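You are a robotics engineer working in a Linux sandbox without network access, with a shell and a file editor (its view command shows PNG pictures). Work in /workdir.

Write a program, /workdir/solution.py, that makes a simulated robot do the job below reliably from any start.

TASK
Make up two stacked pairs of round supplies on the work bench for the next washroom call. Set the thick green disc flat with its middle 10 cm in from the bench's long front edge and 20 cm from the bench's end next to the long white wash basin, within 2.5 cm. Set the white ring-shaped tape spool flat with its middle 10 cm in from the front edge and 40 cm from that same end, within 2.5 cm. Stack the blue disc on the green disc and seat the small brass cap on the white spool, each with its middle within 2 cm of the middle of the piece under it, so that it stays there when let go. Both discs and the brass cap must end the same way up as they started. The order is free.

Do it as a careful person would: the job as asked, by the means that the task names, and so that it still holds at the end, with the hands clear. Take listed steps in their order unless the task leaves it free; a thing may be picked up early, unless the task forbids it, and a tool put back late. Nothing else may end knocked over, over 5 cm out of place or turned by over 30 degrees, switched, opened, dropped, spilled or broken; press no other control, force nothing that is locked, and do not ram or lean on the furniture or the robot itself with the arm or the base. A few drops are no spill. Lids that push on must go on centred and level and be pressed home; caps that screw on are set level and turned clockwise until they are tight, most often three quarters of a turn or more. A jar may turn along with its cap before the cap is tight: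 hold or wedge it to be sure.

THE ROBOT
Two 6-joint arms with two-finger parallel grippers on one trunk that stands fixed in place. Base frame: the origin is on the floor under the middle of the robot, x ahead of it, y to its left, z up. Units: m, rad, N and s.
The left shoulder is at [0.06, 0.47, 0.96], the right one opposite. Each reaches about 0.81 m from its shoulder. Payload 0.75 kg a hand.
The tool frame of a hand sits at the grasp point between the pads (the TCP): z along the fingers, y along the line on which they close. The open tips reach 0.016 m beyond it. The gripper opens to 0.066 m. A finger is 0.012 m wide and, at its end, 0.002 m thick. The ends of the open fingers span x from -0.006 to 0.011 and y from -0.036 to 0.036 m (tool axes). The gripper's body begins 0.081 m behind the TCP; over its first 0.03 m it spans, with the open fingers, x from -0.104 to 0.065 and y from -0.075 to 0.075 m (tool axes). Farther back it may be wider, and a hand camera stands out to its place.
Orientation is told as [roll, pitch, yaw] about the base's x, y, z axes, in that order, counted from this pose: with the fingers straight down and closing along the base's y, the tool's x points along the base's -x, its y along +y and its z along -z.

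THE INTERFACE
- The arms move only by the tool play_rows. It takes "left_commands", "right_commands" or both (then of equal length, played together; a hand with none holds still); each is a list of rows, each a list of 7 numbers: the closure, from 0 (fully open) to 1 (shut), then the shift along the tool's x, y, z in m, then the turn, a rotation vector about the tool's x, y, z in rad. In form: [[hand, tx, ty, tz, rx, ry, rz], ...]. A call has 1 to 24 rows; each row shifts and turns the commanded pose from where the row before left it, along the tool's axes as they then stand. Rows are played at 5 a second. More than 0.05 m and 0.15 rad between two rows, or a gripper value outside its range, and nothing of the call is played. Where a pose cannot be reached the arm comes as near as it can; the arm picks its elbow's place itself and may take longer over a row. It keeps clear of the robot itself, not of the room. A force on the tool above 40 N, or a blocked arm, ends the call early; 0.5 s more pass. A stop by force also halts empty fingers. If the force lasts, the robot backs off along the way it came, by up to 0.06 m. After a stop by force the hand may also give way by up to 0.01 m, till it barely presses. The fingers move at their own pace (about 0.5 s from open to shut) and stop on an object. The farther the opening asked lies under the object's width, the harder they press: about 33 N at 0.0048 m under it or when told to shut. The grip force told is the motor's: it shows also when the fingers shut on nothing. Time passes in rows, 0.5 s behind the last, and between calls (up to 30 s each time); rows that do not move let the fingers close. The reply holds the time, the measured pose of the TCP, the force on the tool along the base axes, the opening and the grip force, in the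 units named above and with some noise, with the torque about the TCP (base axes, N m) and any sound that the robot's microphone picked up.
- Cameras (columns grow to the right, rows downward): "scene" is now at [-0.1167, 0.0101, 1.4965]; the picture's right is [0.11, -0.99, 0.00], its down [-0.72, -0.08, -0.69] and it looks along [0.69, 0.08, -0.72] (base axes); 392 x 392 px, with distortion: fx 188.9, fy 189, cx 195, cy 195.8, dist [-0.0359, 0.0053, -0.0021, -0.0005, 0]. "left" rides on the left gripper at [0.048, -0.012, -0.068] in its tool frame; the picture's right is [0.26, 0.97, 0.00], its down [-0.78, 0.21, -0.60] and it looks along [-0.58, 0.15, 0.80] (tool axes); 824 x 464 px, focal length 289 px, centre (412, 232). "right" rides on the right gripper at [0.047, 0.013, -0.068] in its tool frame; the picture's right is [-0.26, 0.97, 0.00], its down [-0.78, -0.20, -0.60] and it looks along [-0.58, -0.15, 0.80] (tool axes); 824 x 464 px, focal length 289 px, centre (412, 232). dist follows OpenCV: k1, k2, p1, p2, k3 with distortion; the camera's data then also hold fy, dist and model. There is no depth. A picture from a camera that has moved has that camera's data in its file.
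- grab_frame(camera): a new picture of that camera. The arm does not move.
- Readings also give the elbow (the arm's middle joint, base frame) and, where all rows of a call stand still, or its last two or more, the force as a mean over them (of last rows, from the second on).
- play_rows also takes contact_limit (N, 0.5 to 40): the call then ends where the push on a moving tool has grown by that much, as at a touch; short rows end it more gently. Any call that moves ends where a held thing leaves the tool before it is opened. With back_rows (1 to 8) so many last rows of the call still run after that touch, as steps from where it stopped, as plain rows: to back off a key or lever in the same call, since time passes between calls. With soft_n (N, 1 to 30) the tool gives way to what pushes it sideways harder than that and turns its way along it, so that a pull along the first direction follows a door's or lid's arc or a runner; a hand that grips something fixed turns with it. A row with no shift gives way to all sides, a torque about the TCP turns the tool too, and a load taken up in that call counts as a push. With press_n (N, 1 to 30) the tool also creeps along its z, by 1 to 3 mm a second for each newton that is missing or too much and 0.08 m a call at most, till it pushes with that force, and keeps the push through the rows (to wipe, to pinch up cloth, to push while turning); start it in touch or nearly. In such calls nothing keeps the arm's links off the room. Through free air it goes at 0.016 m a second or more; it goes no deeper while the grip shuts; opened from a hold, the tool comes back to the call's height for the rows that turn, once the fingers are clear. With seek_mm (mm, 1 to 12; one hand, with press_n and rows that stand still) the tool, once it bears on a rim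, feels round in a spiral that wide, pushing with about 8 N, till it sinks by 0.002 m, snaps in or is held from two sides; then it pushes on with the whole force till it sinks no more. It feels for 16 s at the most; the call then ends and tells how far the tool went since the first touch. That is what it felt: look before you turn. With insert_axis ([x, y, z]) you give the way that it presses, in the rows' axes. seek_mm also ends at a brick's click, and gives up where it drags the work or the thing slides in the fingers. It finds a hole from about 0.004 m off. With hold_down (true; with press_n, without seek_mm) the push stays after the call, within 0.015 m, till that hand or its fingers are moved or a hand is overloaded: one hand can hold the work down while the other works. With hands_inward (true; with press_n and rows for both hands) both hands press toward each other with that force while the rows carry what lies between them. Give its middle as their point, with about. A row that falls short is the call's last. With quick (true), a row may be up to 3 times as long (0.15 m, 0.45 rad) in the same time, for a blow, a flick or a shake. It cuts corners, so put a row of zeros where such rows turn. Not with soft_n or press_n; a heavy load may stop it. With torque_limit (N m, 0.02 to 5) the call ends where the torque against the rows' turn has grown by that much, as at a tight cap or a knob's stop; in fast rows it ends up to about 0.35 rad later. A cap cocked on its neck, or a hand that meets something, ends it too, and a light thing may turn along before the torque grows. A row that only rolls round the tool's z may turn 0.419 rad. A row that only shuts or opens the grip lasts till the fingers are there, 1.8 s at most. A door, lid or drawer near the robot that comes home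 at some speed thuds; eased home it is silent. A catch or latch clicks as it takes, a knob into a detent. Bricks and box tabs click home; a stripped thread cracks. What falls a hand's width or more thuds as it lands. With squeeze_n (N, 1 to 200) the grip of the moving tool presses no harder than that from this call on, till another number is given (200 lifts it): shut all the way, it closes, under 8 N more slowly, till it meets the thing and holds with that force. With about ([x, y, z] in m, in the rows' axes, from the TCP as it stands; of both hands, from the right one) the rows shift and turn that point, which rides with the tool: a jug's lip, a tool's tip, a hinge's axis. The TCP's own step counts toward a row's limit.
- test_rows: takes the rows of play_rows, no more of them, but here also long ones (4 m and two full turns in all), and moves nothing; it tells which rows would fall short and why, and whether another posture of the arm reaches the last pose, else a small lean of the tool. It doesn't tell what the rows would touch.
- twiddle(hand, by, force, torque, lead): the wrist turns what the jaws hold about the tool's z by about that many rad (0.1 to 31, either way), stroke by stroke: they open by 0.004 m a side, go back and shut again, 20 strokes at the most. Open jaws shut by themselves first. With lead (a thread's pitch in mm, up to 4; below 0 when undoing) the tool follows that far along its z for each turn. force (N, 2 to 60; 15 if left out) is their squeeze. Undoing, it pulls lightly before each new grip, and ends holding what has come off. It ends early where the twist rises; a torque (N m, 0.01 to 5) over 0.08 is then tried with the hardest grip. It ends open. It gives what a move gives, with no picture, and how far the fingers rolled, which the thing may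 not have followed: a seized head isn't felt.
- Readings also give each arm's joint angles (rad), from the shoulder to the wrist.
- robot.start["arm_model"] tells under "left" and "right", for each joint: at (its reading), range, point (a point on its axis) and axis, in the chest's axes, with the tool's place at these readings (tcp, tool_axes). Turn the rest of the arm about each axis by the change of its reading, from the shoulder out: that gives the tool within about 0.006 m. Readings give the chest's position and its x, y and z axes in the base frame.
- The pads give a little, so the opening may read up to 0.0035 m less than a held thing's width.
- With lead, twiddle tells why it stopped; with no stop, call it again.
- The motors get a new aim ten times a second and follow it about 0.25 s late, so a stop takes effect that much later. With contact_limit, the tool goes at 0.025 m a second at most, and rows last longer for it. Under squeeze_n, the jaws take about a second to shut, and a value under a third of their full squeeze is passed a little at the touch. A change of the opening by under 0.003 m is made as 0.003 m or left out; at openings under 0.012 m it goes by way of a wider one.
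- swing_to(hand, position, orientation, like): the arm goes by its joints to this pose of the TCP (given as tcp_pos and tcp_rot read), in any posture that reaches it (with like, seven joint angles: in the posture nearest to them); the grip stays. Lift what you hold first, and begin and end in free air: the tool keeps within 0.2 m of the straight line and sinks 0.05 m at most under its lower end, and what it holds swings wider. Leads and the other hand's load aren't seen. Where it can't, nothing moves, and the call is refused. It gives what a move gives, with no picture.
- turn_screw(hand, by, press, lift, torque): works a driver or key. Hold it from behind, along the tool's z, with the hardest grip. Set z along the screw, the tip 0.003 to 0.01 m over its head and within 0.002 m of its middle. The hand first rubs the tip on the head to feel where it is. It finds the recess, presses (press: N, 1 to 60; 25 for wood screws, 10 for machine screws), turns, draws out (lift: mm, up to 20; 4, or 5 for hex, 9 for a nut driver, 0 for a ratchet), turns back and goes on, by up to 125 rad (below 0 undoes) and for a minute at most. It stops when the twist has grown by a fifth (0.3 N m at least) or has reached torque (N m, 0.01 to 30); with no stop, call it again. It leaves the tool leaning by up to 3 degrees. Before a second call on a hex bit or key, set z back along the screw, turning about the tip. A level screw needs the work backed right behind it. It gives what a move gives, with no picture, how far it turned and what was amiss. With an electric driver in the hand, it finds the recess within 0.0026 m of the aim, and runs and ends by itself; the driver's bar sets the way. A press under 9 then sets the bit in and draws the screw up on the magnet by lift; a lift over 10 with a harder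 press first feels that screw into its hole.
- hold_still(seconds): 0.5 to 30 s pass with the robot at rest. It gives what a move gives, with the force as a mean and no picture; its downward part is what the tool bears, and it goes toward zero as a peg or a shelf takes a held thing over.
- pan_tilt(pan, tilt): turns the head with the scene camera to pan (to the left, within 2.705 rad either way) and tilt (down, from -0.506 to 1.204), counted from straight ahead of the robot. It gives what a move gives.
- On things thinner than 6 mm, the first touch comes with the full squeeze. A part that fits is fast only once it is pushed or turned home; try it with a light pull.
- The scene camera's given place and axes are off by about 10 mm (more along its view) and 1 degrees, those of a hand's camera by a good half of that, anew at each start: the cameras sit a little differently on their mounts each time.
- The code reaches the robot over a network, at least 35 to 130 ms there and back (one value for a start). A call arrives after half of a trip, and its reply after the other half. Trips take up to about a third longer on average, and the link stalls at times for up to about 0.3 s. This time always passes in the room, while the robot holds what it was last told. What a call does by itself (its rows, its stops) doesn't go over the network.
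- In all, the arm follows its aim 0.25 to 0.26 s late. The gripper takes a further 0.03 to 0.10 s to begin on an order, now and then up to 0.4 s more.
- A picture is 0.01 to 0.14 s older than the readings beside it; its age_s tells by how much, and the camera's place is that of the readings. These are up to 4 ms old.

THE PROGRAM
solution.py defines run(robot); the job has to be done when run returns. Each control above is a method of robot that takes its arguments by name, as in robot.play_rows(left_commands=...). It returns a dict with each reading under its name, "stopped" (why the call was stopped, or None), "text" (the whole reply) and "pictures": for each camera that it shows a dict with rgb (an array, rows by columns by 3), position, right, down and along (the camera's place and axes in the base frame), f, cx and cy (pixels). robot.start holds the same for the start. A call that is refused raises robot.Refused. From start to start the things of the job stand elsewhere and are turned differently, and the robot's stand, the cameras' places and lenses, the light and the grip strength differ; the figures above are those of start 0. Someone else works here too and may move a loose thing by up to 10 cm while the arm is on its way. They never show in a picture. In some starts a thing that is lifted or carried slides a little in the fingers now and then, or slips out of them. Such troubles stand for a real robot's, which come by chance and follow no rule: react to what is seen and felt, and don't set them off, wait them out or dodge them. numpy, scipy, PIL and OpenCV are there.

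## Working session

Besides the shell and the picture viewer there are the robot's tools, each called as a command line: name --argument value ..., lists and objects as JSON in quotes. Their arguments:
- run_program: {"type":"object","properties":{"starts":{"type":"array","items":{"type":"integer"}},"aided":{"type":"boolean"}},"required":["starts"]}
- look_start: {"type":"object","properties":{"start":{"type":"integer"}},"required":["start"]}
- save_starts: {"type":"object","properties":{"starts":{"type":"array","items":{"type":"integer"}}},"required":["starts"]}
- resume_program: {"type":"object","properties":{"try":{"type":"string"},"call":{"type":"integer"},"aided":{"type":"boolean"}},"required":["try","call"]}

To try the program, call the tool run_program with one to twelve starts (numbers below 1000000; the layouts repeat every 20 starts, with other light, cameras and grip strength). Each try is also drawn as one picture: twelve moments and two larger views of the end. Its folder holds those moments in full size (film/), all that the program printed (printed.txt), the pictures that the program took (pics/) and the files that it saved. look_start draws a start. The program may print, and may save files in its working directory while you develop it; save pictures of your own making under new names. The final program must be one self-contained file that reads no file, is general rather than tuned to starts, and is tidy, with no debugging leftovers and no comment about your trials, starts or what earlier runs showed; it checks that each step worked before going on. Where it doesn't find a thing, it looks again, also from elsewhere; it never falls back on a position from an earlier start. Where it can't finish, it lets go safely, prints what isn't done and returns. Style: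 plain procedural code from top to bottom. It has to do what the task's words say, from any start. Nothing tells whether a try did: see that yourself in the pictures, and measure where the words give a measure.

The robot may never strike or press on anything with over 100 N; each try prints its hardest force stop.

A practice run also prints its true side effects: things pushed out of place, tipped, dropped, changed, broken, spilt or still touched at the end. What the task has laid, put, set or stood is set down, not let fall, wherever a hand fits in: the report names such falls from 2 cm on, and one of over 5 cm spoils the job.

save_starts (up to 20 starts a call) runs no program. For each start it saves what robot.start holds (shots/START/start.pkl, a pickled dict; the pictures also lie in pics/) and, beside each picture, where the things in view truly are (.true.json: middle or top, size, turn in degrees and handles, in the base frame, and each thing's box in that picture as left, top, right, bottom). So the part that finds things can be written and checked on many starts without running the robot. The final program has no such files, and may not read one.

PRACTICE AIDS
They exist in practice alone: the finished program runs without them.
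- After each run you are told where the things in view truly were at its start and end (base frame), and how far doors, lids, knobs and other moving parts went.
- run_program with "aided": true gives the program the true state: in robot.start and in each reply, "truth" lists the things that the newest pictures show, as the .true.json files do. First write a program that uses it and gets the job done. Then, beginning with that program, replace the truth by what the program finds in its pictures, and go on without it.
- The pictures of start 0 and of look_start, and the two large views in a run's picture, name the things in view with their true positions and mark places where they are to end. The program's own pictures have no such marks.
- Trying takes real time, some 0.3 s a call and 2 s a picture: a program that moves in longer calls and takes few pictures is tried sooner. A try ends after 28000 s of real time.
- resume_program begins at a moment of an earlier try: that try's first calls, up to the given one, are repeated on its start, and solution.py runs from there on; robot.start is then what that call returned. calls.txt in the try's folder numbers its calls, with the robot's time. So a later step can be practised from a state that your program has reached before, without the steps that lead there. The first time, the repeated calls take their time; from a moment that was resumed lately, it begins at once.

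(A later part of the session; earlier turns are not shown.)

run_program --starts '[212,213,214,215,216,217,218,219,220,221,222,223]'

```text
start 212: the program ran to its end; ended at 274 s after 187 calls; force stops 0; side effects: none; picture: runs/050_start212/film.png
truly, at the start (base frame, m): rim block middle [0.533, -0.206, 0.871], turned -1.0 degrees; thread tape spool middle [0.557, 0.353, 0.867], turned 170.0 degrees; cistern tablet middle [0.601, -0.048, 0.869], turned -175.0 degrees; brass stop end middle [0.574, 0.202, 0.869], turned 150.0 degrees
truly, at the end (base frame, m): rim block middle [0.6, -0.111, 0.871], turned 4.0 degrees; thread tape spool middle [0.602, 0.094, 0.867], turned 147.0 degrees; cistern tablet middle [0.603, -0.111, 0.891], turned 180.0 degrees; brass stop end middle [0.602, 0.095, 0.884], turned 174.0 degrees
truly, parts that move: floor cleaner trigger turns from 0 (shut) to 20 (open) degrees: -0 at the start, -0 to -0 on the way, -0 at the end; kitchen scale tare button slides from 0 (shut) to 2 (open) mm: -0 at the start, -0 to -0 on the way, -0 at the end; scrubber on-off key slides from 0 (shut) to 4 (open) mm: -0 at the start, -0 to -0 on the way, -0 at the end; glass cleaner trigger turns from 0 (shut) to 20 (open) degrees: -0 at the start, -0 to -0 on the way, -0 at the end; dosing pump slides from 0 (shut) to 30 (open) mm: -0 at the start, -0 to -0 on the way, -0 at the end
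Note: the brass cap slipped out of the left hand.
Both stacks are in place.

start 213: the program ran to its end; ended at 231 s after 147 calls; force stops 0; side effects: none; picture: runs/050_start213/film.png
truly, at the start (base frame, m): rim block middle [0.6, -0.166, 0.871], turned -58.0 degrees; thread tape spool middle [0.569, 0.253, 0.867], turned -80.0 degrees; cistern tablet middle [0.549, 0.029, 0.869], turned 106.0 degrees; brass stop end middle [0.552, 0.14, 0.869], turned 177.0 degrees
truly, at the end (base frame, m): rim block middle [0.604, -0.064, 0.871], turned -49.0 degrees; thread tape spool middle [0.598, 0.141, 0.867], turned -89.0 degrees; cistern tablet middle [0.602, -0.064, 0.891], turned 98.0 degrees; brass stop end middle [0.598, 0.143, 0.884], turned 179.0 degrees
truly, parts that move: kitchen scale tare button slides from 0 (shut) to 2 (open) mm: -0 at the start, -0 to -0 on the way, -0 at the end; floor cleaner trigger turns from 0 (shut) to 20 (open) degrees: -0 at the start, -0 to -0 on the way, -0 at the end; glass cleaner trigger turns from 0 (shut) to 20 (open) degrees: -0 at the start, -0 to -0 on the way, -0 at the end
Both stacks are in place.

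start 214: the program ran to its end; ended at 207 s after 132 calls; force stops 0; side effects: none; picture: runs/050_start214/film.png
truly, at the start (base frame, m): rim block middle [0.65, -0.179, 0.871], turned -117.0 degrees; thread tape spool middle [0.543, 0.266, 0.867], turned -92.0 degrees; cistern tablet middle [0.575, -0.022, 0.869], turned 70.0 degrees; brass stop end middle [0.533, 0.189, 0.869], turned 64.0 degrees
truly, at the end (base frame, m): rim block middle [0.597, -0.112, 0.871], turned -111.0 degrees; thread tape spool middle [0.601, 0.088, 0.867], turned -104.0 degrees; cistern tablet middle [0.603, -0.106, 0.891], turned 65.0 degrees; brass stop end middle [0.6, 0.089, 0.884], turned 59.0 degrees
truly, parts that move: floor cleaner trigger turns from 0 (shut) to 20 (open) degrees: -0 at the start, -0 to -0 on the way, -0 at the end; kitchen scale tare button slides from 0 (shut) to 2 (open) mm: -0 at the start, -0 to -0 on the way, -0 at the end; glass cleaner trigger turns from 0 (shut) to 20 (open) degrees: -0 at the start, -0 to -0 on the way, -0 at the end
Both stacks are in place.

start 215: the program ran to its end; ended at 236 s after 137 calls; force stops 0; side effects: none; picture: runs/050_start215/film.png
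truly, at the start (base frame, m): rim block middle [0.558, -0.205, 0.871], turned 71.0 degrees; thread tape spool middle [0.551, 0.333, 0.867], turned -134.0 degrees; cistern tablet middle [0.57, 0.02, 0.869], turned 166.0 degrees; brass stop end middle [0.545, 0.166, 0.869], turned 8.0 degrees
truly, at the end (base frame, m): rim block middle [0.597, -0.108, 0.871], turned 77.0 degrees; thread tape spool middle [0.602, 0.09, 0.867], turned -154.0 degrees; cistern tablet middle [0.597, -0.108, 0.891], turned 157.0 degrees; brass stop end middle [0.606, 0.089, 0.884], turned 2.0 degrees
truly, parts that move: floor cleaner trigger turns from 0 (shut) to 20 (open) degrees: -0 at the start, -0 to -0 on the way, -0 at the end; kitchen scale tare button slides from 0 (shut) to 2 (open) mm: -0 at the start, -0 to -0 on the way, -0 at the end; glass cleaner trigger turns from 0 (shut) to 20 (open) degrees: -0 at the start, -0 to -0 on the way, -0 at the end; scrubber on-off key slides from 0 (shut) to 4 (open) mm: -0 at the start, -0 to -0 on the way, -0 at the end
Both stacks are in place.

start 216: the program ran to its end; ended at 210 s after 129 calls; force stops 0; side effects: none; picture: runs/050_start216/film.png
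truly, at the start (base frame, m): rim block middle [0.559, -0.25, 0.871], turned 174.0 degrees; work bench top [0.877, 0.5, 0.86], turned -90.0 degrees; thread tape spool middle [0.552, 0.2, 0.867], turned -98.0 degrees; cistern tablet middle [0.531, -0.028, 0.869], turned -109.0 degrees; brass stop end middle [0.556, 0.146, 0.869], turned -52.0 degrees
truly, at the end (base frame, m): rim block middle [0.604, -0.111, 0.871], turned -175.0 degrees; thread tape spool middle [0.601, 0.089, 0.867], turned -105.0 degrees; cistern tablet middle [0.605, -0.11, 0.891], turned -118.0 degrees; brass stop end middle [0.601, 0.089, 0.884], turned -57.0 degrees
truly, parts that move: floor cleaner trigger turns from 0 (shut) to 20 (open) degrees: -0 at the start, -0 to -0 on the way, -0 at the end; kitchen scale tare button slides from 0 (shut) to 2 (open) mm: -0 at the start, -0 to -0 on the way, -0 at the end; glass cleaner trigger turns from 0 (shut) to 20 (open) degrees: -0 at the start, -0 to -0 on the way, -0 at the end
Both stacks are in place.

start 217: the program ran to its end; ended at 290 s after 182 calls; force stops 0; side effects: none; picture: runs/050_start217/film.png
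truly, at the start (base frame, m): rim block middle [0.642, -0.261, 0.871], turned -16.0 degrees; thread tape spool middle [0.552, 0.288, 0.867], turned 4.0 degrees; cistern tablet middle [0.656, -0.046, 0.869], turned 90.0 degrees; brass stop end middle [0.546, 0.135, 0.869], turned -114.0 degrees; strength tester pen middle [0.782, 0.172, 0.869], turned -90.0 degrees
truly, at the end (base frame, m): rim block middle [0.605, -0.112, 0.871], turned -1.0 degrees; thread tape spool middle [0.598, 0.089, 0.867], turned -11.0 degrees; cistern tablet middle [0.605, -0.11, 0.891], turned 103.0 degrees; brass stop end middle [0.597, 0.09, 0.884], turned -125.0 degrees
truly, parts that move: floor cleaner trigger turns from 0 (shut) to 20 (open) degrees: -0 at the start, -0 to -0 on the way, -0 at the end; kitchen scale tare button slides from 0 (shut) to 2 (open) mm: -0 at the start, -0 to -0 on the way, -0 at the end; glass cleaner trigger turns from 0 (shut) to 20 (open) degrees: -0 at the start, -0 to -0 on the way, -0 at the end; scrubber on-off key slides from 0 (shut) to 4 (open) mm: -0 at the start, -0 to -0 on the way, -0 at the end
Note: the blue disc slipped out of the right hand.
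Both stacks are in place.

start 218: the program ran to its end; ended at 266 s after 174 calls; force stops 0; side effects: none; picture: runs/050_start218/film.png
truly, at the start (base frame, m): rim block middle [0.645, -0.162, 0.871], turned 168.0 degrees; thread tape spool middle [0.569, 0.359, 0.867], turned 153.0 degrees; cistern tablet middle [0.613, 0.056, 0.869], turned -5.0 degrees; brass stop end middle [0.542, 0.271, 0.869], turned 133.0 degrees
truly, at the end (base frame, m): rim block middle [0.598, -0.059, 0.871], turned 178.0 degrees; thread tape spool middle [0.6, 0.142, 0.867], turned 132.0 degrees; cistern tablet middle [0.598, -0.058, 0.891], turned -55.0 degrees; brass stop end middle [0.6, 0.142, 0.884], turned 123.0 degrees
truly, parts that move: kitchen scale tare button slides from 0 (shut) to 2 (open) mm: -0 at the start, -0 to -0 on the way, -0 at the end; floor cleaner trigger turns from 0 (shut) to 20 (open) degrees: -0 at the start, -0 to -0 on the way, -0 at the end; glass cleaner trigger turns from 0 (shut) to 20 (open) degrees: -0 at the start, -0 to -0 on the way, -0 at the end; scrubber on-off key slides from 0 (shut) to 4 (open) mm: -0 at the start, -0 to -0 on the way, -0 at the end
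Note: the blue disc is not where it was.
Both stacks are in place.

start 219: the program ran to its end; ended at 222 s after 138 calls; force stops 0; side effects: none; picture: runs/050_start219/film.png
truly, at the start (base frame, m): rim block middle [0.533, -0.165, 0.871], turned 35.0 degrees; thread tape spool middle [0.535, 0.321, 0.867], turned 113.0 degrees; cistern tablet middle [0.524, -0.062, 0.869], turned 119.0 degrees; brass stop end middle [0.55, 0.21, 0.869], turned 100.0 degrees
truly, at the end (base frame, m): rim block middle [0.599, -0.107, 0.871], turned 41.0 degrees; thread tape spool middle [0.606, 0.087, 0.867], turned 87.0 degrees; cistern tablet middle [0.599, -0.106, 0.891], turned 112.0 degrees; brass stop end middle [0.604, 0.087, 0.884], turned 111.0 degrees
truly, parts that move: floor cleaner trigger turns from 0 (shut) to 20 (open) degrees: -0 at the start, -0 to -0 on the way, -0 at the end; kitchen scale tare button slides from 0 (shut) to 2 (open) mm: -0 at the start, -0 to -0 on the way, -0 at the end; glass cleaner trigger turns from 0 (shut) to 20 (open) degrees: -0 at the start, -0 to -0 on the way, -0 at the end; scrubber on-off key slides from 0 (shut) to 4 (open) mm: -0 at the start, -0 to -0 on the way, -0 at the end
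Both stacks are in place.

start 220: the program ran to its end; ended at 218 s after 145 calls; force stops 0; side effects: none; picture: runs/050_start220/film.png
truly, at the start (base frame, m): rim block middle [0.563, -0.231, 0.871], turned 148.0 degrees; thread tape spool middle [0.592, 0.421, 0.867], turned -105.0 degrees; cistern tablet middle [0.615, 0.074, 0.869], turned 67.0 degrees; brass stop end middle [0.582, 0.268, 0.869], turned 98.0 degrees
truly, at the end (base frame, m): rim block middle [0.6, -0.062, 0.871], turned 159.0 degrees; thread tape spool middle [0.601, 0.137, 0.867], turned -134.0 degrees; cistern tablet middle [0.6, -0.061, 0.891], turned 83.0 degrees; brass stop end middle [0.601, 0.136, 0.884], turned 89.0 degrees
truly, parts that move: kitchen scale tare button slides from 0 (shut) to 2 (open) mm: -0 at the start, -0 to -0 on the way, -0 at the end; floor cleaner trigger turns from 0 (shut) to 20 (open) degrees: -0 at the start, -0 to -0 on the way, -0 at the end; glass cleaner trigger turns from 0 (shut) to 20 (open) degrees: -0 at the start, -0 to -0 on the way, -0 at the end; scrubber on-off key slides from 0 (shut) to 4 (open) mm: -0 at the start, -0 to -0 on the way, -0 at the end; scrubber brush turns from 0 (shut) to 360 (open) degrees: 0 at the start, 0 to 0 on the way, 0 at the end
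Both stacks are in place.

start 221: the program ran to its end; ended at 314 s after 192 calls; force stops 0; side effects: none; picture: runs/050_start221/film.png
truly, at the start (base frame, m): rim block middle [0.635, -0.219, 0.871], turned 86.0 degrees; thread tape spool middle [0.578, 0.376, 0.867], turned -173.0 degrees; cistern tablet middle [0.603, -0.042, 0.869], turned -118.0 degrees; brass stop end middle [0.603, 0.239, 0.869], turned 93.0 degrees
truly, at the end (base frame, m): rim block middle [0.602, -0.11, 0.871], turned 94.0 degrees; thread tape spool middle [0.6, 0.087, 0.867], turned 167.0 degrees; cistern tablet middle [0.6, -0.109, 0.891], turned -99.0 degrees; brass stop end middle [0.599, 0.087, 0.884], turned 67.0 degrees
truly, parts that move: floor cleaner trigger turns from 0 (shut) to 20 (open) degrees: -0 at the start, -0 to -0 on the way, -0 at the end; kitchen scale tare button slides from 0 (shut) to 2 (open) mm: -0 at the start, -0 to -0 on the way, -0 at the end; glass cleaner trigger turns from 0 (shut) to 20 (open) degrees: -0 at the start, -0 to -0 on the way, -0 at the end; scrubber brush turns from 0 (shut) to 360 (open) degrees: 0 at the start, 0 to 0 on the way, 0 at the end; scrubber on-off key slides from 0 (shut) to 4 (open) mm: -0 at the start, -0 to -0 on the way, -0 at the end
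Note: the green disc slipped out of the right hand.
Both stacks are in place.

start 222: the program ran to its end; ended at 213 s after 133 calls; force stops 0; side effects: none; picture: runs/050_start222/film.png
truly, at the start (base frame, m): rim block middle [0.653, -0.339, 0.871], turned -1.0 degrees; thread tape spool middle [0.581, 0.205, 0.867], turned 87.0 degrees; cistern tablet middle [0.53, -0.207, 0.869], turned 130.0 degrees; brass stop end middle [0.552, 0.092, 0.869], turned 133.0 degrees
truly, at the end (base frame, m): rim block middle [0.6, -0.156, 0.871], turned 16.0 degrees; thread tape spool middle [0.597, 0.037, 0.867], turned 75.0 degrees; cistern tablet middle [0.603, -0.154, 0.891], turned 131.0 degrees; brass stop end middle [0.598, 0.036, 0.884], turned 131.0 degrees
truly, parts that move: floor cleaner trigger turns from 0 (shut) to 20 (open) degrees: -0 at the start, -0 to -0 on the way, -0 at the end; kitchen scale tare button slides from 0 (shut) to 2 (open) mm: -0 at the start, -0 to -0 on the way, -0 at the end; glass cleaner trigger turns from 0 (shut) to 20 (open) degrees: -0 at the start, -0 to -0 on the way, -0 at the end
Both stacks are in place.

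start 223: the program ran to its end; ended at 237 s after 153 calls; force stops 0; side effects: none; picture: runs/050_start223/film.png
truly, at the start (base frame, m): rim block middle [0.645, -0.182, 0.871], turned 100.0 degrees; thread tape spool middle [0.553, 0.407, 0.867], turned 73.0 degrees; cistern tablet middle [0.6, 0.073, 0.869], turned 162.0 degrees; brass stop end middle [0.549, 0.272, 0.869], turned -47.0 degrees
truly, at the end (base frame, m): rim block middle [0.604, -0.06, 0.871], turned 111.0 degrees; thread tape spool middle [0.608, 0.14, 0.867], turned 34.0 degrees; cistern tablet middle [0.605, -0.061, 0.891], turned 139.0 degrees; brass stop end middle [0.607, 0.141, 0.884], turned -57.0 degrees
truly, parts that move: kitchen scale tare button slides from 0 (shut) to 2 (open) mm: -0 at the start, -0 to -0 on the way, -0 at the end; floor cleaner trigger turns from 0 (shut) to 20 (open) degrees: -0 at the start, -0 to -0 on the way, -0 at the end; glass cleaner trigger turns from 0 (shut) to 20 (open) degrees: -0 at the start, -0 to -0 on the way, -0 at the end; scrubber on-off key slides from 0 (shut) to 4 (open) mm: -0 at the start, -0 to -0 on the way, -0 at the end; scrubber brush turns from 0 (shut) to 360 (open) degrees: 0 at the start, 0 to 0 on the way, 0 at the end
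Both stacks are in place.
```

run_program --starts '[224,225,226,227,228,229,230,231,244,248,249,251]'

```text
start 224: the program ran to its end; ended at 300 s after 186 calls; force stops 0; side effects: none; picture: runs/051_start224/film.png
truly, at the start (base frame, m): rim block middle [0.53, -0.173, 0.871], turned -141.0 degrees; thread tape spool middle [0.563, 0.418, 0.867], turned 44.0 degrees; cistern tablet middle [0.617, 0.024, 0.869], turned -22.0 degrees; brass stop end middle [0.583, 0.311, 0.869], turned 19.0 degrees
truly, at the end (base frame, m): rim block middle [0.602, -0.058, 0.871], turned -136.0 degrees; thread tape spool middle [0.603, 0.148, 0.867], turned 17.0 degrees; cistern tablet middle [0.603, -0.055, 0.891], turned -35.0 degrees; brass stop end middle [0.603, 0.147, 0.884], turned 4.0 degrees
truly, parts that move: kitchen scale tare button slides from 0 (shut) to 2 (open) mm: -0 at the start, -0 to -0 on the way, -0 at the end; floor cleaner trigger turns from 0 (shut) to 20 (open) degrees: -0 at the start, -0 to -0 on the way, -0 at the end; glass cleaner trigger turns from 0 (shut) to 20 (open) degrees: -0 at the start, -0 to -0 on the way, -0 at the end; scrubber on-off key slides from 0 (shut) to 4 (open) mm: -0 at the start, -0 to -0 on the way, -0 at the end; scrubber brush turns from 0 (shut) to 360 (open) degrees: 0 at the start, 0 to 0 on the way, 0 at the end
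Note: the blue disc slipped out of the left hand.
Both stacks are in place.

start 225: the program ran to its end; ended at 243 s after 147 calls; force stops 0; side effects: none; picture: runs/051_start225/film.png
truly, at the start (base frame, m): rim block middle [0.687, -0.15, 0.871], turned 150.0 degrees; work bench top [0.877, 0.5, 0.86], turned -90.0 degrees; thread tape spool middle [0.584, 0.247, 0.867], turned 134.0 degrees; cistern tablet middle [0.53, 0.001, 0.869], turned 8.0 degrees; brass stop end middle [0.565, 0.164, 0.869], turned 52.0 degrees
truly, at the end (base frame, m): rim block middle [0.604, -0.115, 0.871], turned 141.0 degrees; thread tape spool middle [0.602, 0.093, 0.867], turned 123.0 degrees; cistern tablet middle [0.606, -0.115, 0.891], turned -4.0 degrees; brass stop end middle [0.603, 0.091, 0.884], turned 48.0 degrees
truly, parts that move: floor cleaner trigger turns from 0 (shut) to 20 (open) degrees: -0 at the start, -0 to -0 on the way, -0 at the end; kitchen scale tare button slides from 0 (shut) to 2 (open) mm: -0 at the start, -0 to -0 on the way, -0 at the end; glass cleaner trigger turns from 0 (shut) to 20 (open) degrees: -0 at the start, -0 to -0 on the way, -0 at the end
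Note: the green disc is not where it was.
Both stacks are in place.

start 226: the program ran to its end; ended at 241 s after 162 calls; force stops 0; side effects: none; picture: runs/051_start226/film.png
truly, at the start (base frame, m): rim block middle [0.651, -0.147, 0.871], turned 32.0 degrees; thread tape spool middle [0.572, 0.341, 0.867], turned 94.0 degrees; cistern tablet middle [0.535, 0.161, 0.869], turned -39.0 degrees; brass stop end middle [0.55, 0.276, 0.869], turned -30.0 degrees
truly, at the end (base frame, m): rim block middle [0.599, -0.059, 0.871], turned 40.0 degrees; thread tape spool middle [0.601, 0.145, 0.867], turned 80.0 degrees; cistern tablet middle [0.597, -0.056, 0.891], turned -103.0 degrees; brass stop end middle [0.603, 0.144, 0.884], turned -39.0 degrees
truly, parts that move: kitchen scale tare button slides from 0 (shut) to 2 (open) mm: -0 at the start, -0 to -0 on the way, -0 at the end; floor cleaner trigger turns from 0 (shut) to 20 (open) degrees: -0 at the start, -0 to -0 on the way, -0 at the end; glass cleaner trigger turns from 0 (shut) to 20 (open) degrees: -0 at the start, -0 to -0 on the way, -0 at the end; scrubber on-off key slides from 0 (shut) to 4 (open) mm: -0 at the start, -0 to -0 on the way, -0 at the end
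Both stacks are in place.

start 227: the program ran to its end; ended at 225 s after 136 calls; force stops 0; side effects: none; picture: runs/051_start227/film.png
truly, at the start (base frame, m): rim block middle [0.58, -0.254, 0.871], turned -157.0 degrees; thread tape spool middle [0.615, 0.332, 0.867], turned 7.0 degrees; cistern tablet middle [0.528, 0.009, 0.869], turned 130.0 degrees; brass stop end middle [0.587, 0.157, 0.869], turned -101.0 degrees
truly, at the end (base frame, m): rim block middle [0.601, -0.108, 0.871], turned -146.0 degrees; thread tape spool middle [0.604, 0.088, 0.867], turned -14.0 degrees; cistern tablet middle [0.605, -0.108, 0.891], turned 118.0 degrees; brass stop end middle [0.603, 0.087, 0.884], turned -107.0 degrees
truly, parts that move: floor cleaner trigger turns from 0 (shut) to 20 (open) degrees: -0 at the start, -0 to -0 on the way, -0 at the end; kitchen scale tare button slides from 0 (shut) to 2 (open) mm: -0 at the start, -0 to -0 on the way, -0 at the end; glass cleaner trigger turns from 0 (shut) to 20 (open) degrees: -0 at the start, -0 to -0 on the way, -0 at the end; scrubber on-off key slides from 0 (shut) to 4 (open) mm: -0 at the start, -0 to -0 on the way, -0 at the end; scrubber brush turns from 0 (shut) to 360 (open) degrees: 0 at the start, 0 to 0 on the way, 0 at the end
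Both stacks are in place.

start 228: the program ran to its end; ended at 265 s after 168 calls; force stops 0; side effects: none; picture: runs/051_start228/film.png
truly, at the start (base frame, m): rim block middle [0.646, -0.194, 0.871], turned 2.0 degrees; thread tape spool middle [0.583, 0.262, 0.867], turned 116.0 degrees; cistern tablet middle [0.66, -0.005, 0.869], turned 18.0 degrees; brass stop end middle [0.568, 0.144, 0.869], turned 99.0 degrees
truly, at the end (base frame, m): rim block middle [0.598, -0.11, 0.871], turned 11.0 degrees; thread tape spool middle [0.601, 0.093, 0.867], turned 102.0 degrees; cistern tablet middle [0.599, -0.11, 0.891], turned -15.0 degrees; brass stop end middle [0.601, 0.091, 0.884], turned 96.0 degrees
truly, parts that move: floor cleaner trigger turns from 0 (shut) to 20 (open) degrees: -0 at the start, -0 to -0 on the way, -0 at the end; kitchen scale tare button slides from 0 (shut) to 2 (open) mm: -0 at the start, -0 to -0 on the way, -0 at the end; glass cleaner trigger turns from 0 (shut) to 20 (open) degrees: -0 at the start, -0 to -0 on the way, -0 at the end
Both stacks are in place.

start 229: the program ran to its end; ended at 257 s after 158 calls; force stops 0; side effects: none; picture: runs/051_start229/film.png
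truly, at the start (base frame, m): rim block middle [0.602, -0.168, 0.871], turned 151.0 degrees; thread tape spool middle [0.562, 0.294, 0.867], turned 74.0 degrees; cistern tablet middle [0.664, 0.03, 0.869], turned 116.0 degrees; brass stop end middle [0.56, 0.229, 0.869], turned -50.0 degrees
truly, at the end (base frame, m): rim block middle [0.604, -0.062, 0.871], turned 160.0 degrees; thread tape spool middle [0.603, 0.144, 0.867], turned 61.0 degrees; cistern tablet middle [0.605, -0.063, 0.891], turned 131.0 degrees; brass stop end middle [0.604, 0.142, 0.884], turned -57.0 degrees
truly, parts that move: kitchen scale tare button slides from 0 (shut) to 2 (open) mm: -0 at the start, -0 to -0 on the way, -0 at the end; floor cleaner trigger turns from 0 (shut) to 20 (open) degrees: -0 at the start, -0 to -0 on the way, -0 at the end; glass cleaner trigger turns from 0 (shut) to 20 (open) degrees: -0 at the start, -0 to -0 on the way, -0 at the end
Both stacks are in place.

start 230: the program ran to its end; ended at 211 s after 129 calls; force stops 0; side effects: none; picture: runs/051_start230/film.png
truly, at the start (base frame, m): rim block middle [0.629, -0.309, 0.871], turned 49.0 degrees; thread tape spool middle [0.553, 0.171, 0.867], turned -110.0 degrees; cistern tablet middle [0.639, -0.082, 0.869], turned -32.0 degrees; brass stop end middle [0.564, 0.099, 0.869], turned 154.0 degrees
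truly, at the end (base frame, m): rim block middle [0.6, -0.158, 0.871], turned 64.0 degrees; thread tape spool middle [0.6, 0.04, 0.867], turned -117.0 degrees; cistern tablet middle [0.6, -0.158, 0.891], turned -49.0 degrees; brass stop end middle [0.598, 0.041, 0.884], turned 151.0 degrees
truly, parts that move: floor cleaner trigger turns from 0 (shut) to 20 (open) degrees: -0 at the start, -0 to -0 on the way, -0 at the end; kitchen scale tare button slides from 0 (shut) to 2 (open) mm: -0 at the start, -0 to -0 on the way, -0 at the end; glass cleaner trigger turns from 0 (shut) to 20 (open) degrees: -0 at the start, -0 to -0 on the way, -0 at the end
Both stacks are in place.

start 231: the program ran to its end; ended at 257 s after 160 calls; force stops 0; side effects: none; picture: runs/051_start231/film.png
truly, at the start (base frame, m): rim block middle [0.536, -0.174, 0.871], turned 99.0 degrees; thread tape spool middle [0.577, 0.373, 0.867], turned -62.0 degrees; cistern tablet middle [0.678, 0.056, 0.869], turned -30.0 degrees; brass stop end middle [0.57, 0.28, 0.869], turned -168.0 degrees
truly, at the end (base frame, m): rim block middle [0.603, -0.067, 0.871], turned 104.0 degrees; thread tape spool middle [0.601, 0.147, 0.867], turned -83.0 degrees; cistern tablet middle [0.602, -0.068, 0.891], turned -61.0 degrees; brass stop end middle [0.6, 0.146, 0.884], turned -178.0 degrees
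truly, parts that move: kitchen scale tare button slides from 0 (shut) to 2 (open) mm: -0 at the start, -0 to -0 on the way, -0 at the end; floor cleaner trigger turns from 0 (shut) to 20 (open) degrees: -0 at the start, -0 to -0 on the way, -0 at the end; glass cleaner trigger turns from 0 (shut) to 20 (open) degrees: -0 at the start, -0 to -0 on the way, -0 at the end; scrubber on-off key slides from 0 (shut) to 4 (open) mm: -0 at the start, -0 to -0 on the way, -0 at the end
Both stacks are in place.

start 244: the program ran to its end; ended at 259 s after 157 calls; force stops 0; side effects: none; picture: runs/051_start244/film.png
truly, at the start (base frame, m): rim block middle [0.53, -0.173, 0.871], turned -141.0 degrees; thread tape spool middle [0.563, 0.418, 0.867], turned 44.0 degrees; cistern tablet middle [0.617, 0.024, 0.869], turned -22.0 degrees; brass stop end middle [0.583, 0.311, 0.869], turned 19.0 degrees; hygiene swab middle [0.76, -0.143, 0.865], turned 180.0 degrees
truly, at the end (base frame, m): rim block middle [0.6, -0.058, 0.871], turned -136.0 degrees; thread tape spool middle [0.601, 0.146, 0.867], turned 17.0 degrees; cistern tablet middle [0.599, -0.058, 0.891], turned -39.0 degrees; brass stop end middle [0.599, 0.146, 0.884], turned 3.0 degrees
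truly, parts that move: kitchen scale tare button slides from 0 (shut) to 2 (open) mm: -0 at the start, -0 to -0 on the way, -0 at the end; floor cleaner trigger turns from 0 (shut) to 20 (open) degrees: -0 at the start, -0 to -0 on the way, -0 at the end; glass cleaner trigger turns from 0 (shut) to 20 (open) degrees: -0 at the start, -0 to -0 on the way, -0 at the end; scrubber on-off key slides from 0 (shut) to 4 (open) mm: -0 at the start, -0 to -0 on the way, -0 at the end; scrubber brush turns from 0 (shut) to 360 (open) degrees: 0 at the start, 0 to 0 on the way, 0 at the end
Note: the blue disc is not where it was.
Both stacks are in place.

start 248: the program ran to its end; ended at 280 s after 172 calls; force stops 0; side effects: none; picture: runs/051_start248/film.png
truly, at the start (base frame, m): rim block middle [0.646, -0.194, 0.871], turned 2.0 degrees; work bench top [0.877, 0.5, 0.86], turned -90.0 degrees; thread tape spool middle [0.583, 0.262, 0.867], turned 116.0 degrees; cistern tablet middle [0.66, -0.005, 0.869], turned 18.0 degrees; brass stop end middle [0.568, 0.144, 0.869], turned 99.0 degrees
truly, at the end (base frame, m): rim block middle [0.6, -0.11, 0.871], turned 9.0 degrees; thread tape spool middle [0.601, 0.093, 0.867], turned 102.0 degrees; cistern tablet middle [0.601, -0.11, 0.891], turned 42.0 degrees; brass stop end middle [0.602, 0.091, 0.884], turned 104.0 degrees
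truly, parts that move: floor cleaner trigger turns from 0 (shut) to 20 (open) degrees: -0 at the start, -0 to -0 on the way, -0 at the end; kitchen scale tare button slides from 0 (shut) to 2 (open) mm: -0 at the start, -0 to -0 on the way, -0 at the end; glass cleaner trigger turns from 0 (shut) to 20 (open) degrees: -0 at the start, -0 to -0 on the way, -0 at the end; scrubber on-off key slides from 0 (shut) to 4 (open) mm: -0 at the start, -0 to -0 on the way, -0 at the end
Both stacks are in place.

start 249: the program ran to its end; ended at 280 s after 162 calls; force stops 0; side effects: none; picture: runs/051_start249/film.png
truly, at the start (base frame, m): rim block middle [0.602, -0.168, 0.871], turned 151.0 degrees; thread tape spool middle [0.562, 0.294, 0.867], turned 74.0 degrees; cistern tablet middle [0.664, 0.03, 0.869], turned 115.0 degrees; brass stop end middle [0.56, 0.229, 0.869], turned -51.0 degrees
truly, at the end (base frame, m): rim block middle [0.6, -0.059, 0.871], turned 159.0 degrees; thread tape spool middle [0.599, 0.145, 0.867], turned 81.0 degrees; cistern tablet middle [0.599, -0.061, 0.891], turned 130.0 degrees; brass stop end middle [0.6, 0.143, 0.884], turned -55.0 degrees
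truly, parts that move: kitchen scale tare button slides from 0 (shut) to 2 (open) mm: -0 at the start, -0 to -0 on the way, -0 at the end; floor cleaner trigger turns from 0 (shut) to 20 (open) degrees: -0 at the start, -0 to -0 on the way, -0 at the end; glass cleaner trigger turns from 0 (shut) to 20 (open) degrees: -0 at the start, -0 to -0 on the way, -0 at the end
Note: the green disc slipped out of the right hand.
Both stacks are in place.

start 251: the program ran to its end; ended at 261 s after 159 calls; force stops 0; side effects: none; picture: runs/051_start251/film.png
truly, at the start (base frame, m): rim block middle [0.536, -0.174, 0.871], turned 99.0 degrees; thread tape spool middle [0.577, 0.373, 0.867], turned -62.0 degrees; cistern tablet middle [0.678, 0.056, 0.869], turned -30.0 degrees; brass stop end middle [0.57, 0.28, 0.869], turned -168.0 degrees
truly, at the end (base frame, m): rim block middle [0.607, -0.066, 0.871], turned 104.0 degrees; thread tape spool middle [0.601, 0.146, 0.867], turned -85.0 degrees; cistern tablet middle [0.608, -0.065, 0.891], turned -77.0 degrees; brass stop end middle [0.601, 0.147, 0.884], turned 179.0 degrees
truly, parts that move: kitchen scale tare button slides from 0 (shut) to 2 (open) mm: -0 at the start, -0 to -0 on the way, -0 at the end; floor cleaner trigger turns from 0 (shut) to 20 (open) degrees: -0 at the start, -0 to -0 on the way, -0 at the end; glass cleaner trigger turns from 0 (shut) to 20 (open) degrees: -0 at the start, -0 to -0 on the way, -0 at the end; scrubber on-off key slides from 0 (shut) to 4 (open) mm: -0 at the start, -0 to -0 on the way, -0 at the end
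Both stacks are in place.
```

View /workdir/runs/050_start212/film.png

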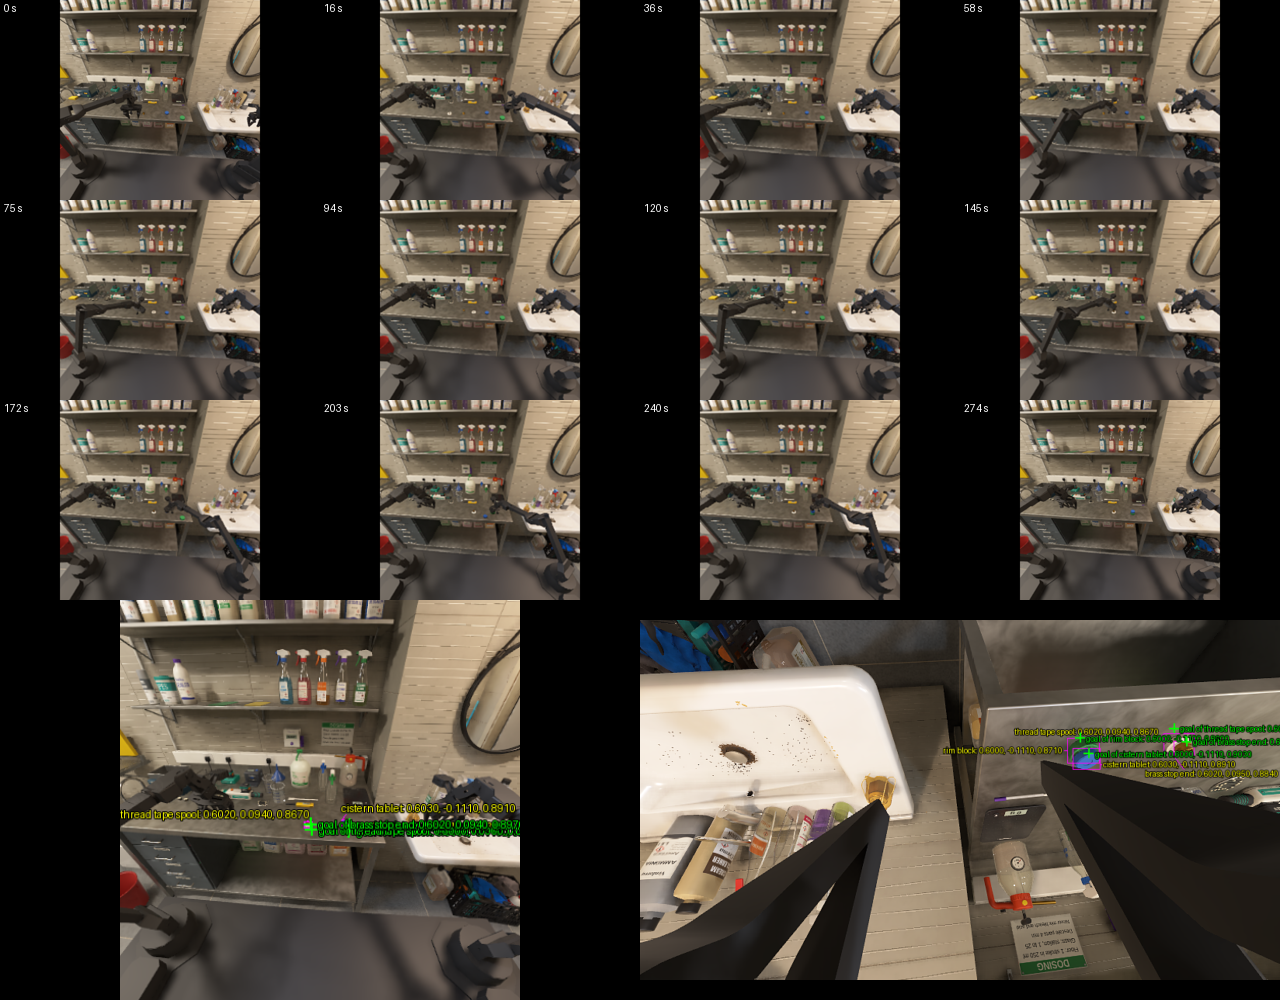

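```bash
cd /workdir; md5sum solution.py; python3 - <<'E'
import ast,re
s=open('solution.py').read();t=ast.parse(s)
names=[n.name for n in t.body if isinstance(n,(ast.FunctionDef,ast.ClassDef))]+[x.id for n in t.body if isinstance(n,ast.Assign) for tg in n.targets for x in ast.walk(tg) if isinstance(x,ast.Name)]+[a.asname or a.name for n in t.body if isinstance(n,(ast.Import,ast.ImportFrom)) for a in n.names]
print('unused:',[n for n in names if len(re.findall(r'\b%s\b'%n,s))<2])
for f in t.body:
    if isinstance(f,ast.FunctionDef):
        used={x.id for x in ast.walk(f) if isinstance(x,ast.Name) and isinstance(x.ctx,ast.Load)}
        u=[a.arg for a in f.args.args if a.arg not in used]+[x.id for x in ast.walk(f) if isinstance(x,ast.Name) and isinstance(x.ctx,ast.Store) and x.id not in used and x.id!='_']
        if u: print(f.name,u)
print(max(map(len,s.splitlines())))
E
grep -n "#" solution.py
```

```text
6ebb53e168a3571ccf70bb5415f51c89  solution.py
unused: []
120
25:# The pieces, upper ones first.
26:#   width, tip_gap: how wide it is between the fingers, and how high their tips go over its underside
27:#   hole, dimpled: the radius of a hole through it, and whether a dimple marks its top
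28:#   cuts, bleed: values of its likeness map that set it off from the bench, and how far its colour spreads
29:#   leans, steady: by how much it may be tipped after a fall, and how far off level its axis may be on its side
30:#   shapes: the outlines it may show, each made of convex parts, each of rings (radius, height, corners, yaw)
52:# The stacks: lower piece, upper piece, and how far from the basin's end of the bench they are to stand.
56:# Where the hands look over the bench from, as hand, position and tilt; the first two always, the rest at need.
68:# ---------------------------------------------------------------- geometry
105:# ---------------------------------------------------------------- the arms
314:# ---------------------------------------------------------------- pictures
408:# ---------------------------------------------------------------- the fingers in the picture
480:# ---------------------------------------------------------------- the pieces in the picture
713:# ---------------------------------------------------------------- the bench in the picture
765:# ---------------------------------------------------------------- planning
1027:# ---------------------------------------------------------------- the steps
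1117:        if name in view.found:  # from so low its outline may merge with its reflection; then the last sighting holds
```

run_program --starts '[40532,51873,60014,77235,81096,92457,103318,214679,325940,436281,547562,658843]'

```text
start 40532: the program ran to its end; ended at 237 s after 156 calls; force stops 0; side effects: none; picture: runs/052_start40532/film.png
truly, at the start (base frame, m): rim block middle [0.533, -0.206, 0.871], turned -1.0 degrees; thread tape spool middle [0.557, 0.353, 0.867], turned 170.0 degrees; cistern tablet middle [0.601, -0.048, 0.869], turned -175.0 degrees; brass stop end middle [0.574, 0.202, 0.869], turned 150.0 degrees
truly, at the end (base frame, m): rim block middle [0.601, -0.113, 0.871], turned 3.0 degrees; thread tape spool middle [0.602, 0.095, 0.867], turned 147.0 degrees; cistern tablet middle [0.602, -0.112, 0.891], turned -179.0 degrees; brass stop end middle [0.603, 0.095, 0.884], turned 122.0 degrees
truly, parts that move: floor cleaner trigger turns from 0 (shut) to 20 (open) degrees: -0 at the start, -0 to -0 on the way, -0 at the end; kitchen scale tare button slides from 0 (shut) to 2 (open) mm: -0 at the start, -0 to -0 on the way, -0 at the end; scrubber on-off key slides from 0 (shut) to 4 (open) mm: -0 at the start, -0 to -0 on the way, -0 at the end; scrubber brush turns from 0 (shut) to 360 (open) degrees: 0 at the start, 0 to 0 on the way, 0 at the end; glass cleaner trigger turns from 0 (shut) to 20 (open) degrees: -0 at the start, -0 to -0 on the way, -0 at the end
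Both stacks are in place.

start 51873: the program ran to its end; ended at 281 s after 183 calls; force stops 0; side effects: none; picture: runs/052_start51873/film.png
truly, at the start (base frame, m): rim block middle [0.6, -0.166, 0.871], turned -58.0 degrees; thread tape spool middle [0.569, 0.253, 0.867], turned -80.0 degrees; cistern tablet middle [0.549, 0.029, 0.869], turned 106.0 degrees; brass stop end middle [0.552, 0.14, 0.869], turned 177.0 degrees
truly, at the end (base frame, m): rim block middle [0.607, -0.064, 0.871], turned -51.0 degrees; thread tape spool middle [0.6, 0.142, 0.867], turned -91.0 degrees; cistern tablet middle [0.607, -0.063, 0.891], turned 98.0 degrees; brass stop end middle [0.6, 0.141, 0.884], turned 118.0 degrees
truly, parts that move: kitchen scale tare button slides from 0 (shut) to 2 (open) mm: -0 at the start, -0 to -0 on the way, -0 at the end; floor cleaner trigger turns from 0 (shut) to 20 (open) degrees: -0 at the start, -0 to -0 on the way, -0 at the end; glass cleaner trigger turns from 0 (shut) to 20 (open) degrees: -0 at the start, -0 to -0 on the way, -0 at the end
Note: the brass cap slipped out of the left hand.
Both stacks are in place.

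start 60014: the program ran to its end; ended at 243 s after 153 calls; force stops 0; side effects: none; picture: runs/052_start60014/film.png
truly, at the start (base frame, m): rim block middle [0.65, -0.179, 0.871], turned -117.0 degrees; thread tape spool middle [0.543, 0.266, 0.867], turned -92.0 degrees; cistern tablet middle [0.575, -0.022, 0.869], turned 70.0 degrees; brass stop end middle [0.533, 0.189, 0.869], turned 64.0 degrees
truly, at the end (base frame, m): rim block middle [0.599, -0.112, 0.871], turned -109.0 degrees; thread tape spool middle [0.601, 0.086, 0.867], turned -101.0 degrees; cistern tablet middle [0.601, -0.112, 0.891], turned 61.0 degrees; brass stop end middle [0.6, 0.087, 0.884], turned 98.0 degrees
truly, parts that move: floor cleaner trigger turns from 0 (shut) to 20 (open) degrees: -0 at the start, -0 to -0 on the way, -0 at the end; kitchen scale tare button slides from 0 (shut) to 2 (open) mm: -0 at the start, -0 to -0 on the way, -0 at the end; glass cleaner trigger turns from 0 (shut) to 20 (open) degrees: -0 at the start, -0 to -0 on the way, -0 at the end
Note: the brass cap is not where it was.
Both stacks are in place.

start 77235: the program ran to its end; ended at 249 s after 159 calls; force stops 0; side effects: none; picture: runs/052_start77235/film.png
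truly, at the start (base frame, m): rim block middle [0.558, -0.205, 0.871], turned 71.0 degrees; thread tape spool middle [0.551, 0.333, 0.867], turned -134.0 degrees; cistern tablet middle [0.57, 0.02, 0.869], turned 166.0 degrees; brass stop end middle [0.545, 0.166, 0.869], turned 8.0 degrees
truly, at the end (base frame, m): rim block middle [0.597, -0.109, 0.871], turned 78.0 degrees; thread tape spool middle [0.603, 0.09, 0.867], turned -154.0 degrees; cistern tablet middle [0.598, -0.107, 0.891], turned 178.0 degrees; brass stop end middle [0.603, 0.09, 0.884], turned 4.0 degrees
truly, parts that move: floor cleaner trigger turns from 0 (shut) to 20 (open) degrees: -0 at the start, -0 to -0 on the way, -0 at the end; kitchen scale tare button slides from 0 (shut) to 2 (open) mm: -0 at the start, -0 to -0 on the way, -0 at the end; glass cleaner trigger turns from 0 (shut) to 20 (open) degrees: -0 at the start, -0 to -0 on the way, -0 at the end; scrubber on-off key slides from 0 (shut) to 4 (open) mm: -0 at the start, -0 to -0 on the way, -0 at the end
Both stacks are in place.

start 81096: the program ran to its end; ended at 217 s after 137 calls; force stops 0; side effects: none; picture: runs/052_start81096/film.png
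truly, at the start (base frame, m): rim block middle [0.559, -0.25, 0.871], turned 174.0 degrees; thread tape spool middle [0.552, 0.2, 0.867], turned -98.0 degrees; cistern tablet middle [0.531, -0.028, 0.869], turned -109.0 degrees; brass stop end middle [0.556, 0.146, 0.869], turned -52.0 degrees
truly, at the end (base frame, m): rim block middle [0.601, -0.112, 0.871], turned -169.0 degrees; thread tape spool middle [0.603, 0.086, 0.867], turned -103.0 degrees; cistern tablet middle [0.603, -0.112, 0.891], turned -118.0 degrees; brass stop end middle [0.606, 0.087, 0.884], turned -54.0 degrees
truly, parts that move: floor cleaner trigger turns from 0 (shut) to 20 (open) degrees: -0 at the start, -0 to -0 on the way, -0 at the end; kitchen scale tare button slides from 0 (shut) to 2 (open) mm: -0 at the start, -0 to -0 on the way, -0 at the end; glass cleaner trigger turns from 0 (shut) to 20 (open) degrees: -0 at the start, -0 to -0 on the way, -0 at the end
Both stacks are in place.

start 92457: the program ran to its end; ended at 358 s after 218 calls; force stops 0; side effects: none; picture: runs/052_start92457/film.png
truly, at the start (base frame, m): rim block middle [0.642, -0.261, 0.871], turned -16.0 degrees; thread tape spool middle [0.552, 0.288, 0.867], turned 4.0 degrees; cistern tablet middle [0.656, -0.046, 0.869], turned 90.0 degrees; brass stop end middle [0.546, 0.135, 0.869], turned -114.0 degrees; strength tester pen middle [0.782, 0.172, 0.869], turned -90.0 degrees
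truly, at the end (base frame, m): rim block middle [0.605, -0.113, 0.871], turned -3.0 degrees; thread tape spool middle [0.6, 0.088, 0.867], turned -11.0 degrees; cistern tablet middle [0.606, -0.112, 0.891], turned 82.0 degrees; brass stop end middle [0.6, 0.089, 0.884], turned -114.0 degrees
truly, parts that move: floor cleaner trigger turns from 0 (shut) to 20 (open) degrees: -0 at the start, -0 to -0 on the way, -0 at the end; kitchen scale tare button slides from 0 (shut) to 2 (open) mm: -0 at the start, -0 to -0 on the way, -0 at the end; glass cleaner trigger turns from 0 (shut) to 20 (open) degrees: -0 at the start, -0 to -0 on the way, -0 at the end; scrubber on-off key slides from 0 (shut) to 4 (open) mm: -0 at the start, -0 to -0 on the way, -0 at the end
Note: the blue disc slipped out of the left hand.
Both stacks are in place.

start 103318: the program ran to its end; ended at 221 s after 146 calls; force stops 0; side effects: none; picture: runs/052_start103318/film.png
truly, at the start (base frame, m): rim block middle [0.645, -0.162, 0.871], turned 167.0 degrees; thread tape spool middle [0.569, 0.359, 0.867], turned 153.0 degrees; cistern tablet middle [0.613, 0.056, 0.869], turned -5.0 degrees; brass stop end middle [0.542, 0.271, 0.869], turned 133.0 degrees
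truly, at the end (base frame, m): rim block middle [0.599, -0.059, 0.871], turned 178.0 degrees; thread tape spool middle [0.599, 0.14, 0.867], turned 125.0 degrees; cistern tablet middle [0.598, -0.058, 0.891], turned -3.0 degrees; brass stop end middle [0.599, 0.143, 0.884], turned 122.0 degrees
truly, parts that move: kitchen scale tare button slides from 0 (shut) to 2 (open) mm: -0 at the start, -0 to -0 on the way, -0 at the end; floor cleaner trigger turns from 0 (shut) to 20 (open) degrees: -0 at the start, -0 to -0 on the way, -0 at the end; glass cleaner trigger turns from 0 (shut) to 20 (open) degrees: -0 at the start, -0 to -0 on the way, -0 at the end; scrubber on-off key slides from 0 (shut) to 4 (open) mm: -0 at the start, -0 to -0 on the way, -0 at the end
Both stacks are in place.

start 214679: the program ran to its end; ended at 209 s after 134 calls; force stops 0; side effects: none; picture: runs/052_start214679/film.png
truly, at the start (base frame, m): rim block middle [0.533, -0.165, 0.871], turned 35.0 degrees; work bench top [0.877, 0.5, 0.86], turned -90.0 degrees; thread tape spool middle [0.535, 0.321, 0.867], turned 113.0 degrees; cistern tablet middle [0.524, -0.062, 0.869], turned 119.0 degrees; brass stop end middle [0.55, 0.21, 0.869], turned 100.0 degrees
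truly, at the end (base frame, m): rim block middle [0.598, -0.106, 0.871], turned 36.0 degrees; thread tape spool middle [0.604, 0.089, 0.867], turned 96.0 degrees; cistern tablet middle [0.598, -0.106, 0.891], turned 111.0 degrees; brass stop end middle [0.603, 0.089, 0.884], turned 92.0 degrees
truly, parts that move: kitchen scale tare button slides from 0 (shut) to 2 (open) mm: -0 at the start, -0 to -0 on the way, -0 at the end; floor cleaner trigger turns from 0 (shut) to 20 (open) degrees: -0 at the start, -0 to -0 on the way, -0 at the end; glass cleaner trigger turns from 0 (shut) to 20 (open) degrees: -0 at the start, -0 to -0 on the way, -0 at the end; scrubber on-off key slides from 0 (shut) to 4 (open) mm: -0 at the start, -0 to -0 on the way, -0 at the end
Both stacks are in place.

start 325940: the program ran to its end; ended at 256 s after 163 calls; force stops 0; side effects: none; picture: runs/052_start325940/film.png
truly, at the start (base frame, m): rim block middle [0.563, -0.231, 0.871], turned 148.0 degrees; thread tape spool middle [0.592, 0.421, 0.867], turned -105.0 degrees; cistern tablet middle [0.615, 0.074, 0.869], turned 67.0 degrees; brass stop end middle [0.582, 0.268, 0.869], turned 98.0 degrees
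truly, at the end (base frame, m): rim block middle [0.601, -0.061, 0.871], turned 160.0 degrees; thread tape spool middle [0.603, 0.138, 0.867], turned -132.0 degrees; cistern tablet middle [0.6, -0.06, 0.891], turned 18.0 degrees; brass stop end middle [0.605, 0.138, 0.884], turned 88.0 degrees
truly, parts that move: kitchen scale tare button slides from 0 (shut) to 2 (open) mm: -0 at the start, -0 to -0 on the way, -0 at the end; floor cleaner trigger turns from 0 (shut) to 20 (open) degrees: -0 at the start, -0 to -0 on the way, -0 at the end; glass cleaner trigger turns from 0 (shut) to 20 (open) degrees: -0 at the start, -0 to -0 on the way, -0 at the end; scrubber on-off key slides from 0 (shut) to 4 (open) mm: -0 at the start, -0 to -0 on the way, -0 at the end; scrubber brush turns from 0 (shut) to 360 (open) degrees: 0 at the start, 0 to 0 on the way, 0 at the end
Note: the left hand stays 0.038 m off its way.
Note: the left hand stays 0.032 m off its way.
Both stacks are in place.

start 436281: the program ran to its end; ended at 286 s after 179 calls; force stops 0; side effects: none; picture: runs/052_start436281/film.png
truly, at the start (base frame, m): rim block middle [0.635, -0.219, 0.871], turned 86.0 degrees; work bench top [0.877, 0.5, 0.86], turned -90.0 degrees; thread tape spool middle [0.578, 0.376, 0.867], turned -173.0 degrees; cistern tablet middle [0.603, -0.042, 0.869], turned -118.0 degrees; brass stop end middle [0.603, 0.239, 0.869], turned 93.0 degrees
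truly, at the end (base frame, m): rim block middle [0.602, -0.108, 0.871], turned 96.0 degrees; thread tape spool middle [0.602, 0.086, 0.867], turned 166.0 degrees; cistern tablet middle [0.603, -0.108, 0.891], turned -114.0 degrees; brass stop end middle [0.602, 0.086, 0.884], turned 69.0 degrees
truly, parts that move: floor cleaner trigger turns from 0 (shut) to 20 (open) degrees: -0 at the start, -0 to -0 on the way, -0 at the end; kitchen scale tare button slides from 0 (shut) to 2 (open) mm: -0 at the start, -0 to -0 on the way, -0 at the end; scrubber brush turns from 0 (shut) to 360 (open) degrees: 0 at the start, 0 to 0 on the way, 0 at the end; scrubber on-off key slides from 0 (shut) to 4 (open) mm: -0 at the start, -0 to -0 on the way, -0 at the end; glass cleaner trigger turns from 0 (shut) to 20 (open) degrees: -0 at the start, -0 to -0 on the way, -0 at the end
Note: the green disc is not where it was.
Both stacks are in place.

start 547562: the program ran to its end; ended at 247 s after 161 calls; force stops 0; side effects: none; picture: runs/052_start547562/film.png
truly, at the start (base frame, m): rim block middle [0.653, -0.339, 0.871], turned -1.0 degrees; work bench top [0.877, 0.45, 0.86], turned -90.0 degrees; thread tape spool middle [0.581, 0.205, 0.867], turned 88.0 degrees; cistern tablet middle [0.53, -0.207, 0.869], turned 130.0 degrees; brass stop end middle [0.552, 0.092, 0.869], turned 133.0 degrees
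truly, at the end (base frame, m): rim block middle [0.6, -0.154, 0.871], turned 18.0 degrees; thread tape spool middle [0.604, 0.036, 0.867], turned 75.0 degrees; cistern tablet middle [0.602, -0.153, 0.891], turned 157.0 degrees; brass stop end middle [0.603, 0.036, 0.884], turned 124.0 degrees
truly, parts that move: floor cleaner trigger turns from 0 (shut) to 20 (open) degrees: -0 at the start, -0 to -0 on the way, -0 at the end; kitchen scale tare button slides from 0 (shut) to 2 (open) mm: -0 at the start, -0 to -0 on the way, -0 at the end; glass cleaner trigger turns from 0 (shut) to 20 (open) degrees: -0 at the start, -0 to -0 on the way, -0 at the end
Note: the blue disc is not where it was.
Both stacks are in place.

start 658843: the program ran to its end; ended at 281 s after 181 calls; force stops 0; side effects: none; picture: runs/052_start658843/film.png
truly, at the start (base frame, m): rim block middle [0.645, -0.182, 0.871], turned 100.0 degrees; thread tape spool middle [0.553, 0.407, 0.867], turned 73.0 degrees; cistern tablet middle [0.6, 0.073, 0.869], turned 162.0 degrees; brass stop end middle [0.549, 0.272, 0.869], turned -47.0 degrees; strength tester pen middle [0.782, 0.222, 0.869], turned -90.0 degrees; mixing beaker middle [0.827, 0.36, 0.918], turned -90.0 degrees; furred drain grate middle [0.792, 0.46, 0.862], turned 180.0 degrees
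truly, at the end (base frame, m): rim block middle [0.599, -0.06, 0.871], turned 111.0 degrees; thread tape spool middle [0.604, 0.138, 0.867], turned 18.0 degrees; cistern tablet middle [0.6, -0.061, 0.891], turned 117.0 degrees; brass stop end middle [0.605, 0.137, 0.884], turned -58.0 degrees
truly, parts that move: kitchen scale tare button slides from 0 (shut) to 2 (open) mm: -0 at the start, -0 to -0 on the way, -0 at the end; floor cleaner trigger turns from 0 (shut) to 20 (open) degrees: -0 at the start, -0 to -0 on the way, -0 at the end; glass cleaner trigger turns from 0 (shut) to 20 (open) degrees: -0 at the start, -0 to -0 on the way, -0 at the end; scrubber on-off key slides from 0 (shut) to 4 (open) mm: -0 at the start, -0 to -0 on the way, -0 at the end; scrubber brush turns from 0 (shut) to 360 (open) degrees: 0 at the start, 0 to 0 on the way, 0 at the end
Note: the blue disc slipped out of the left hand.
Both stacks are in place.
```

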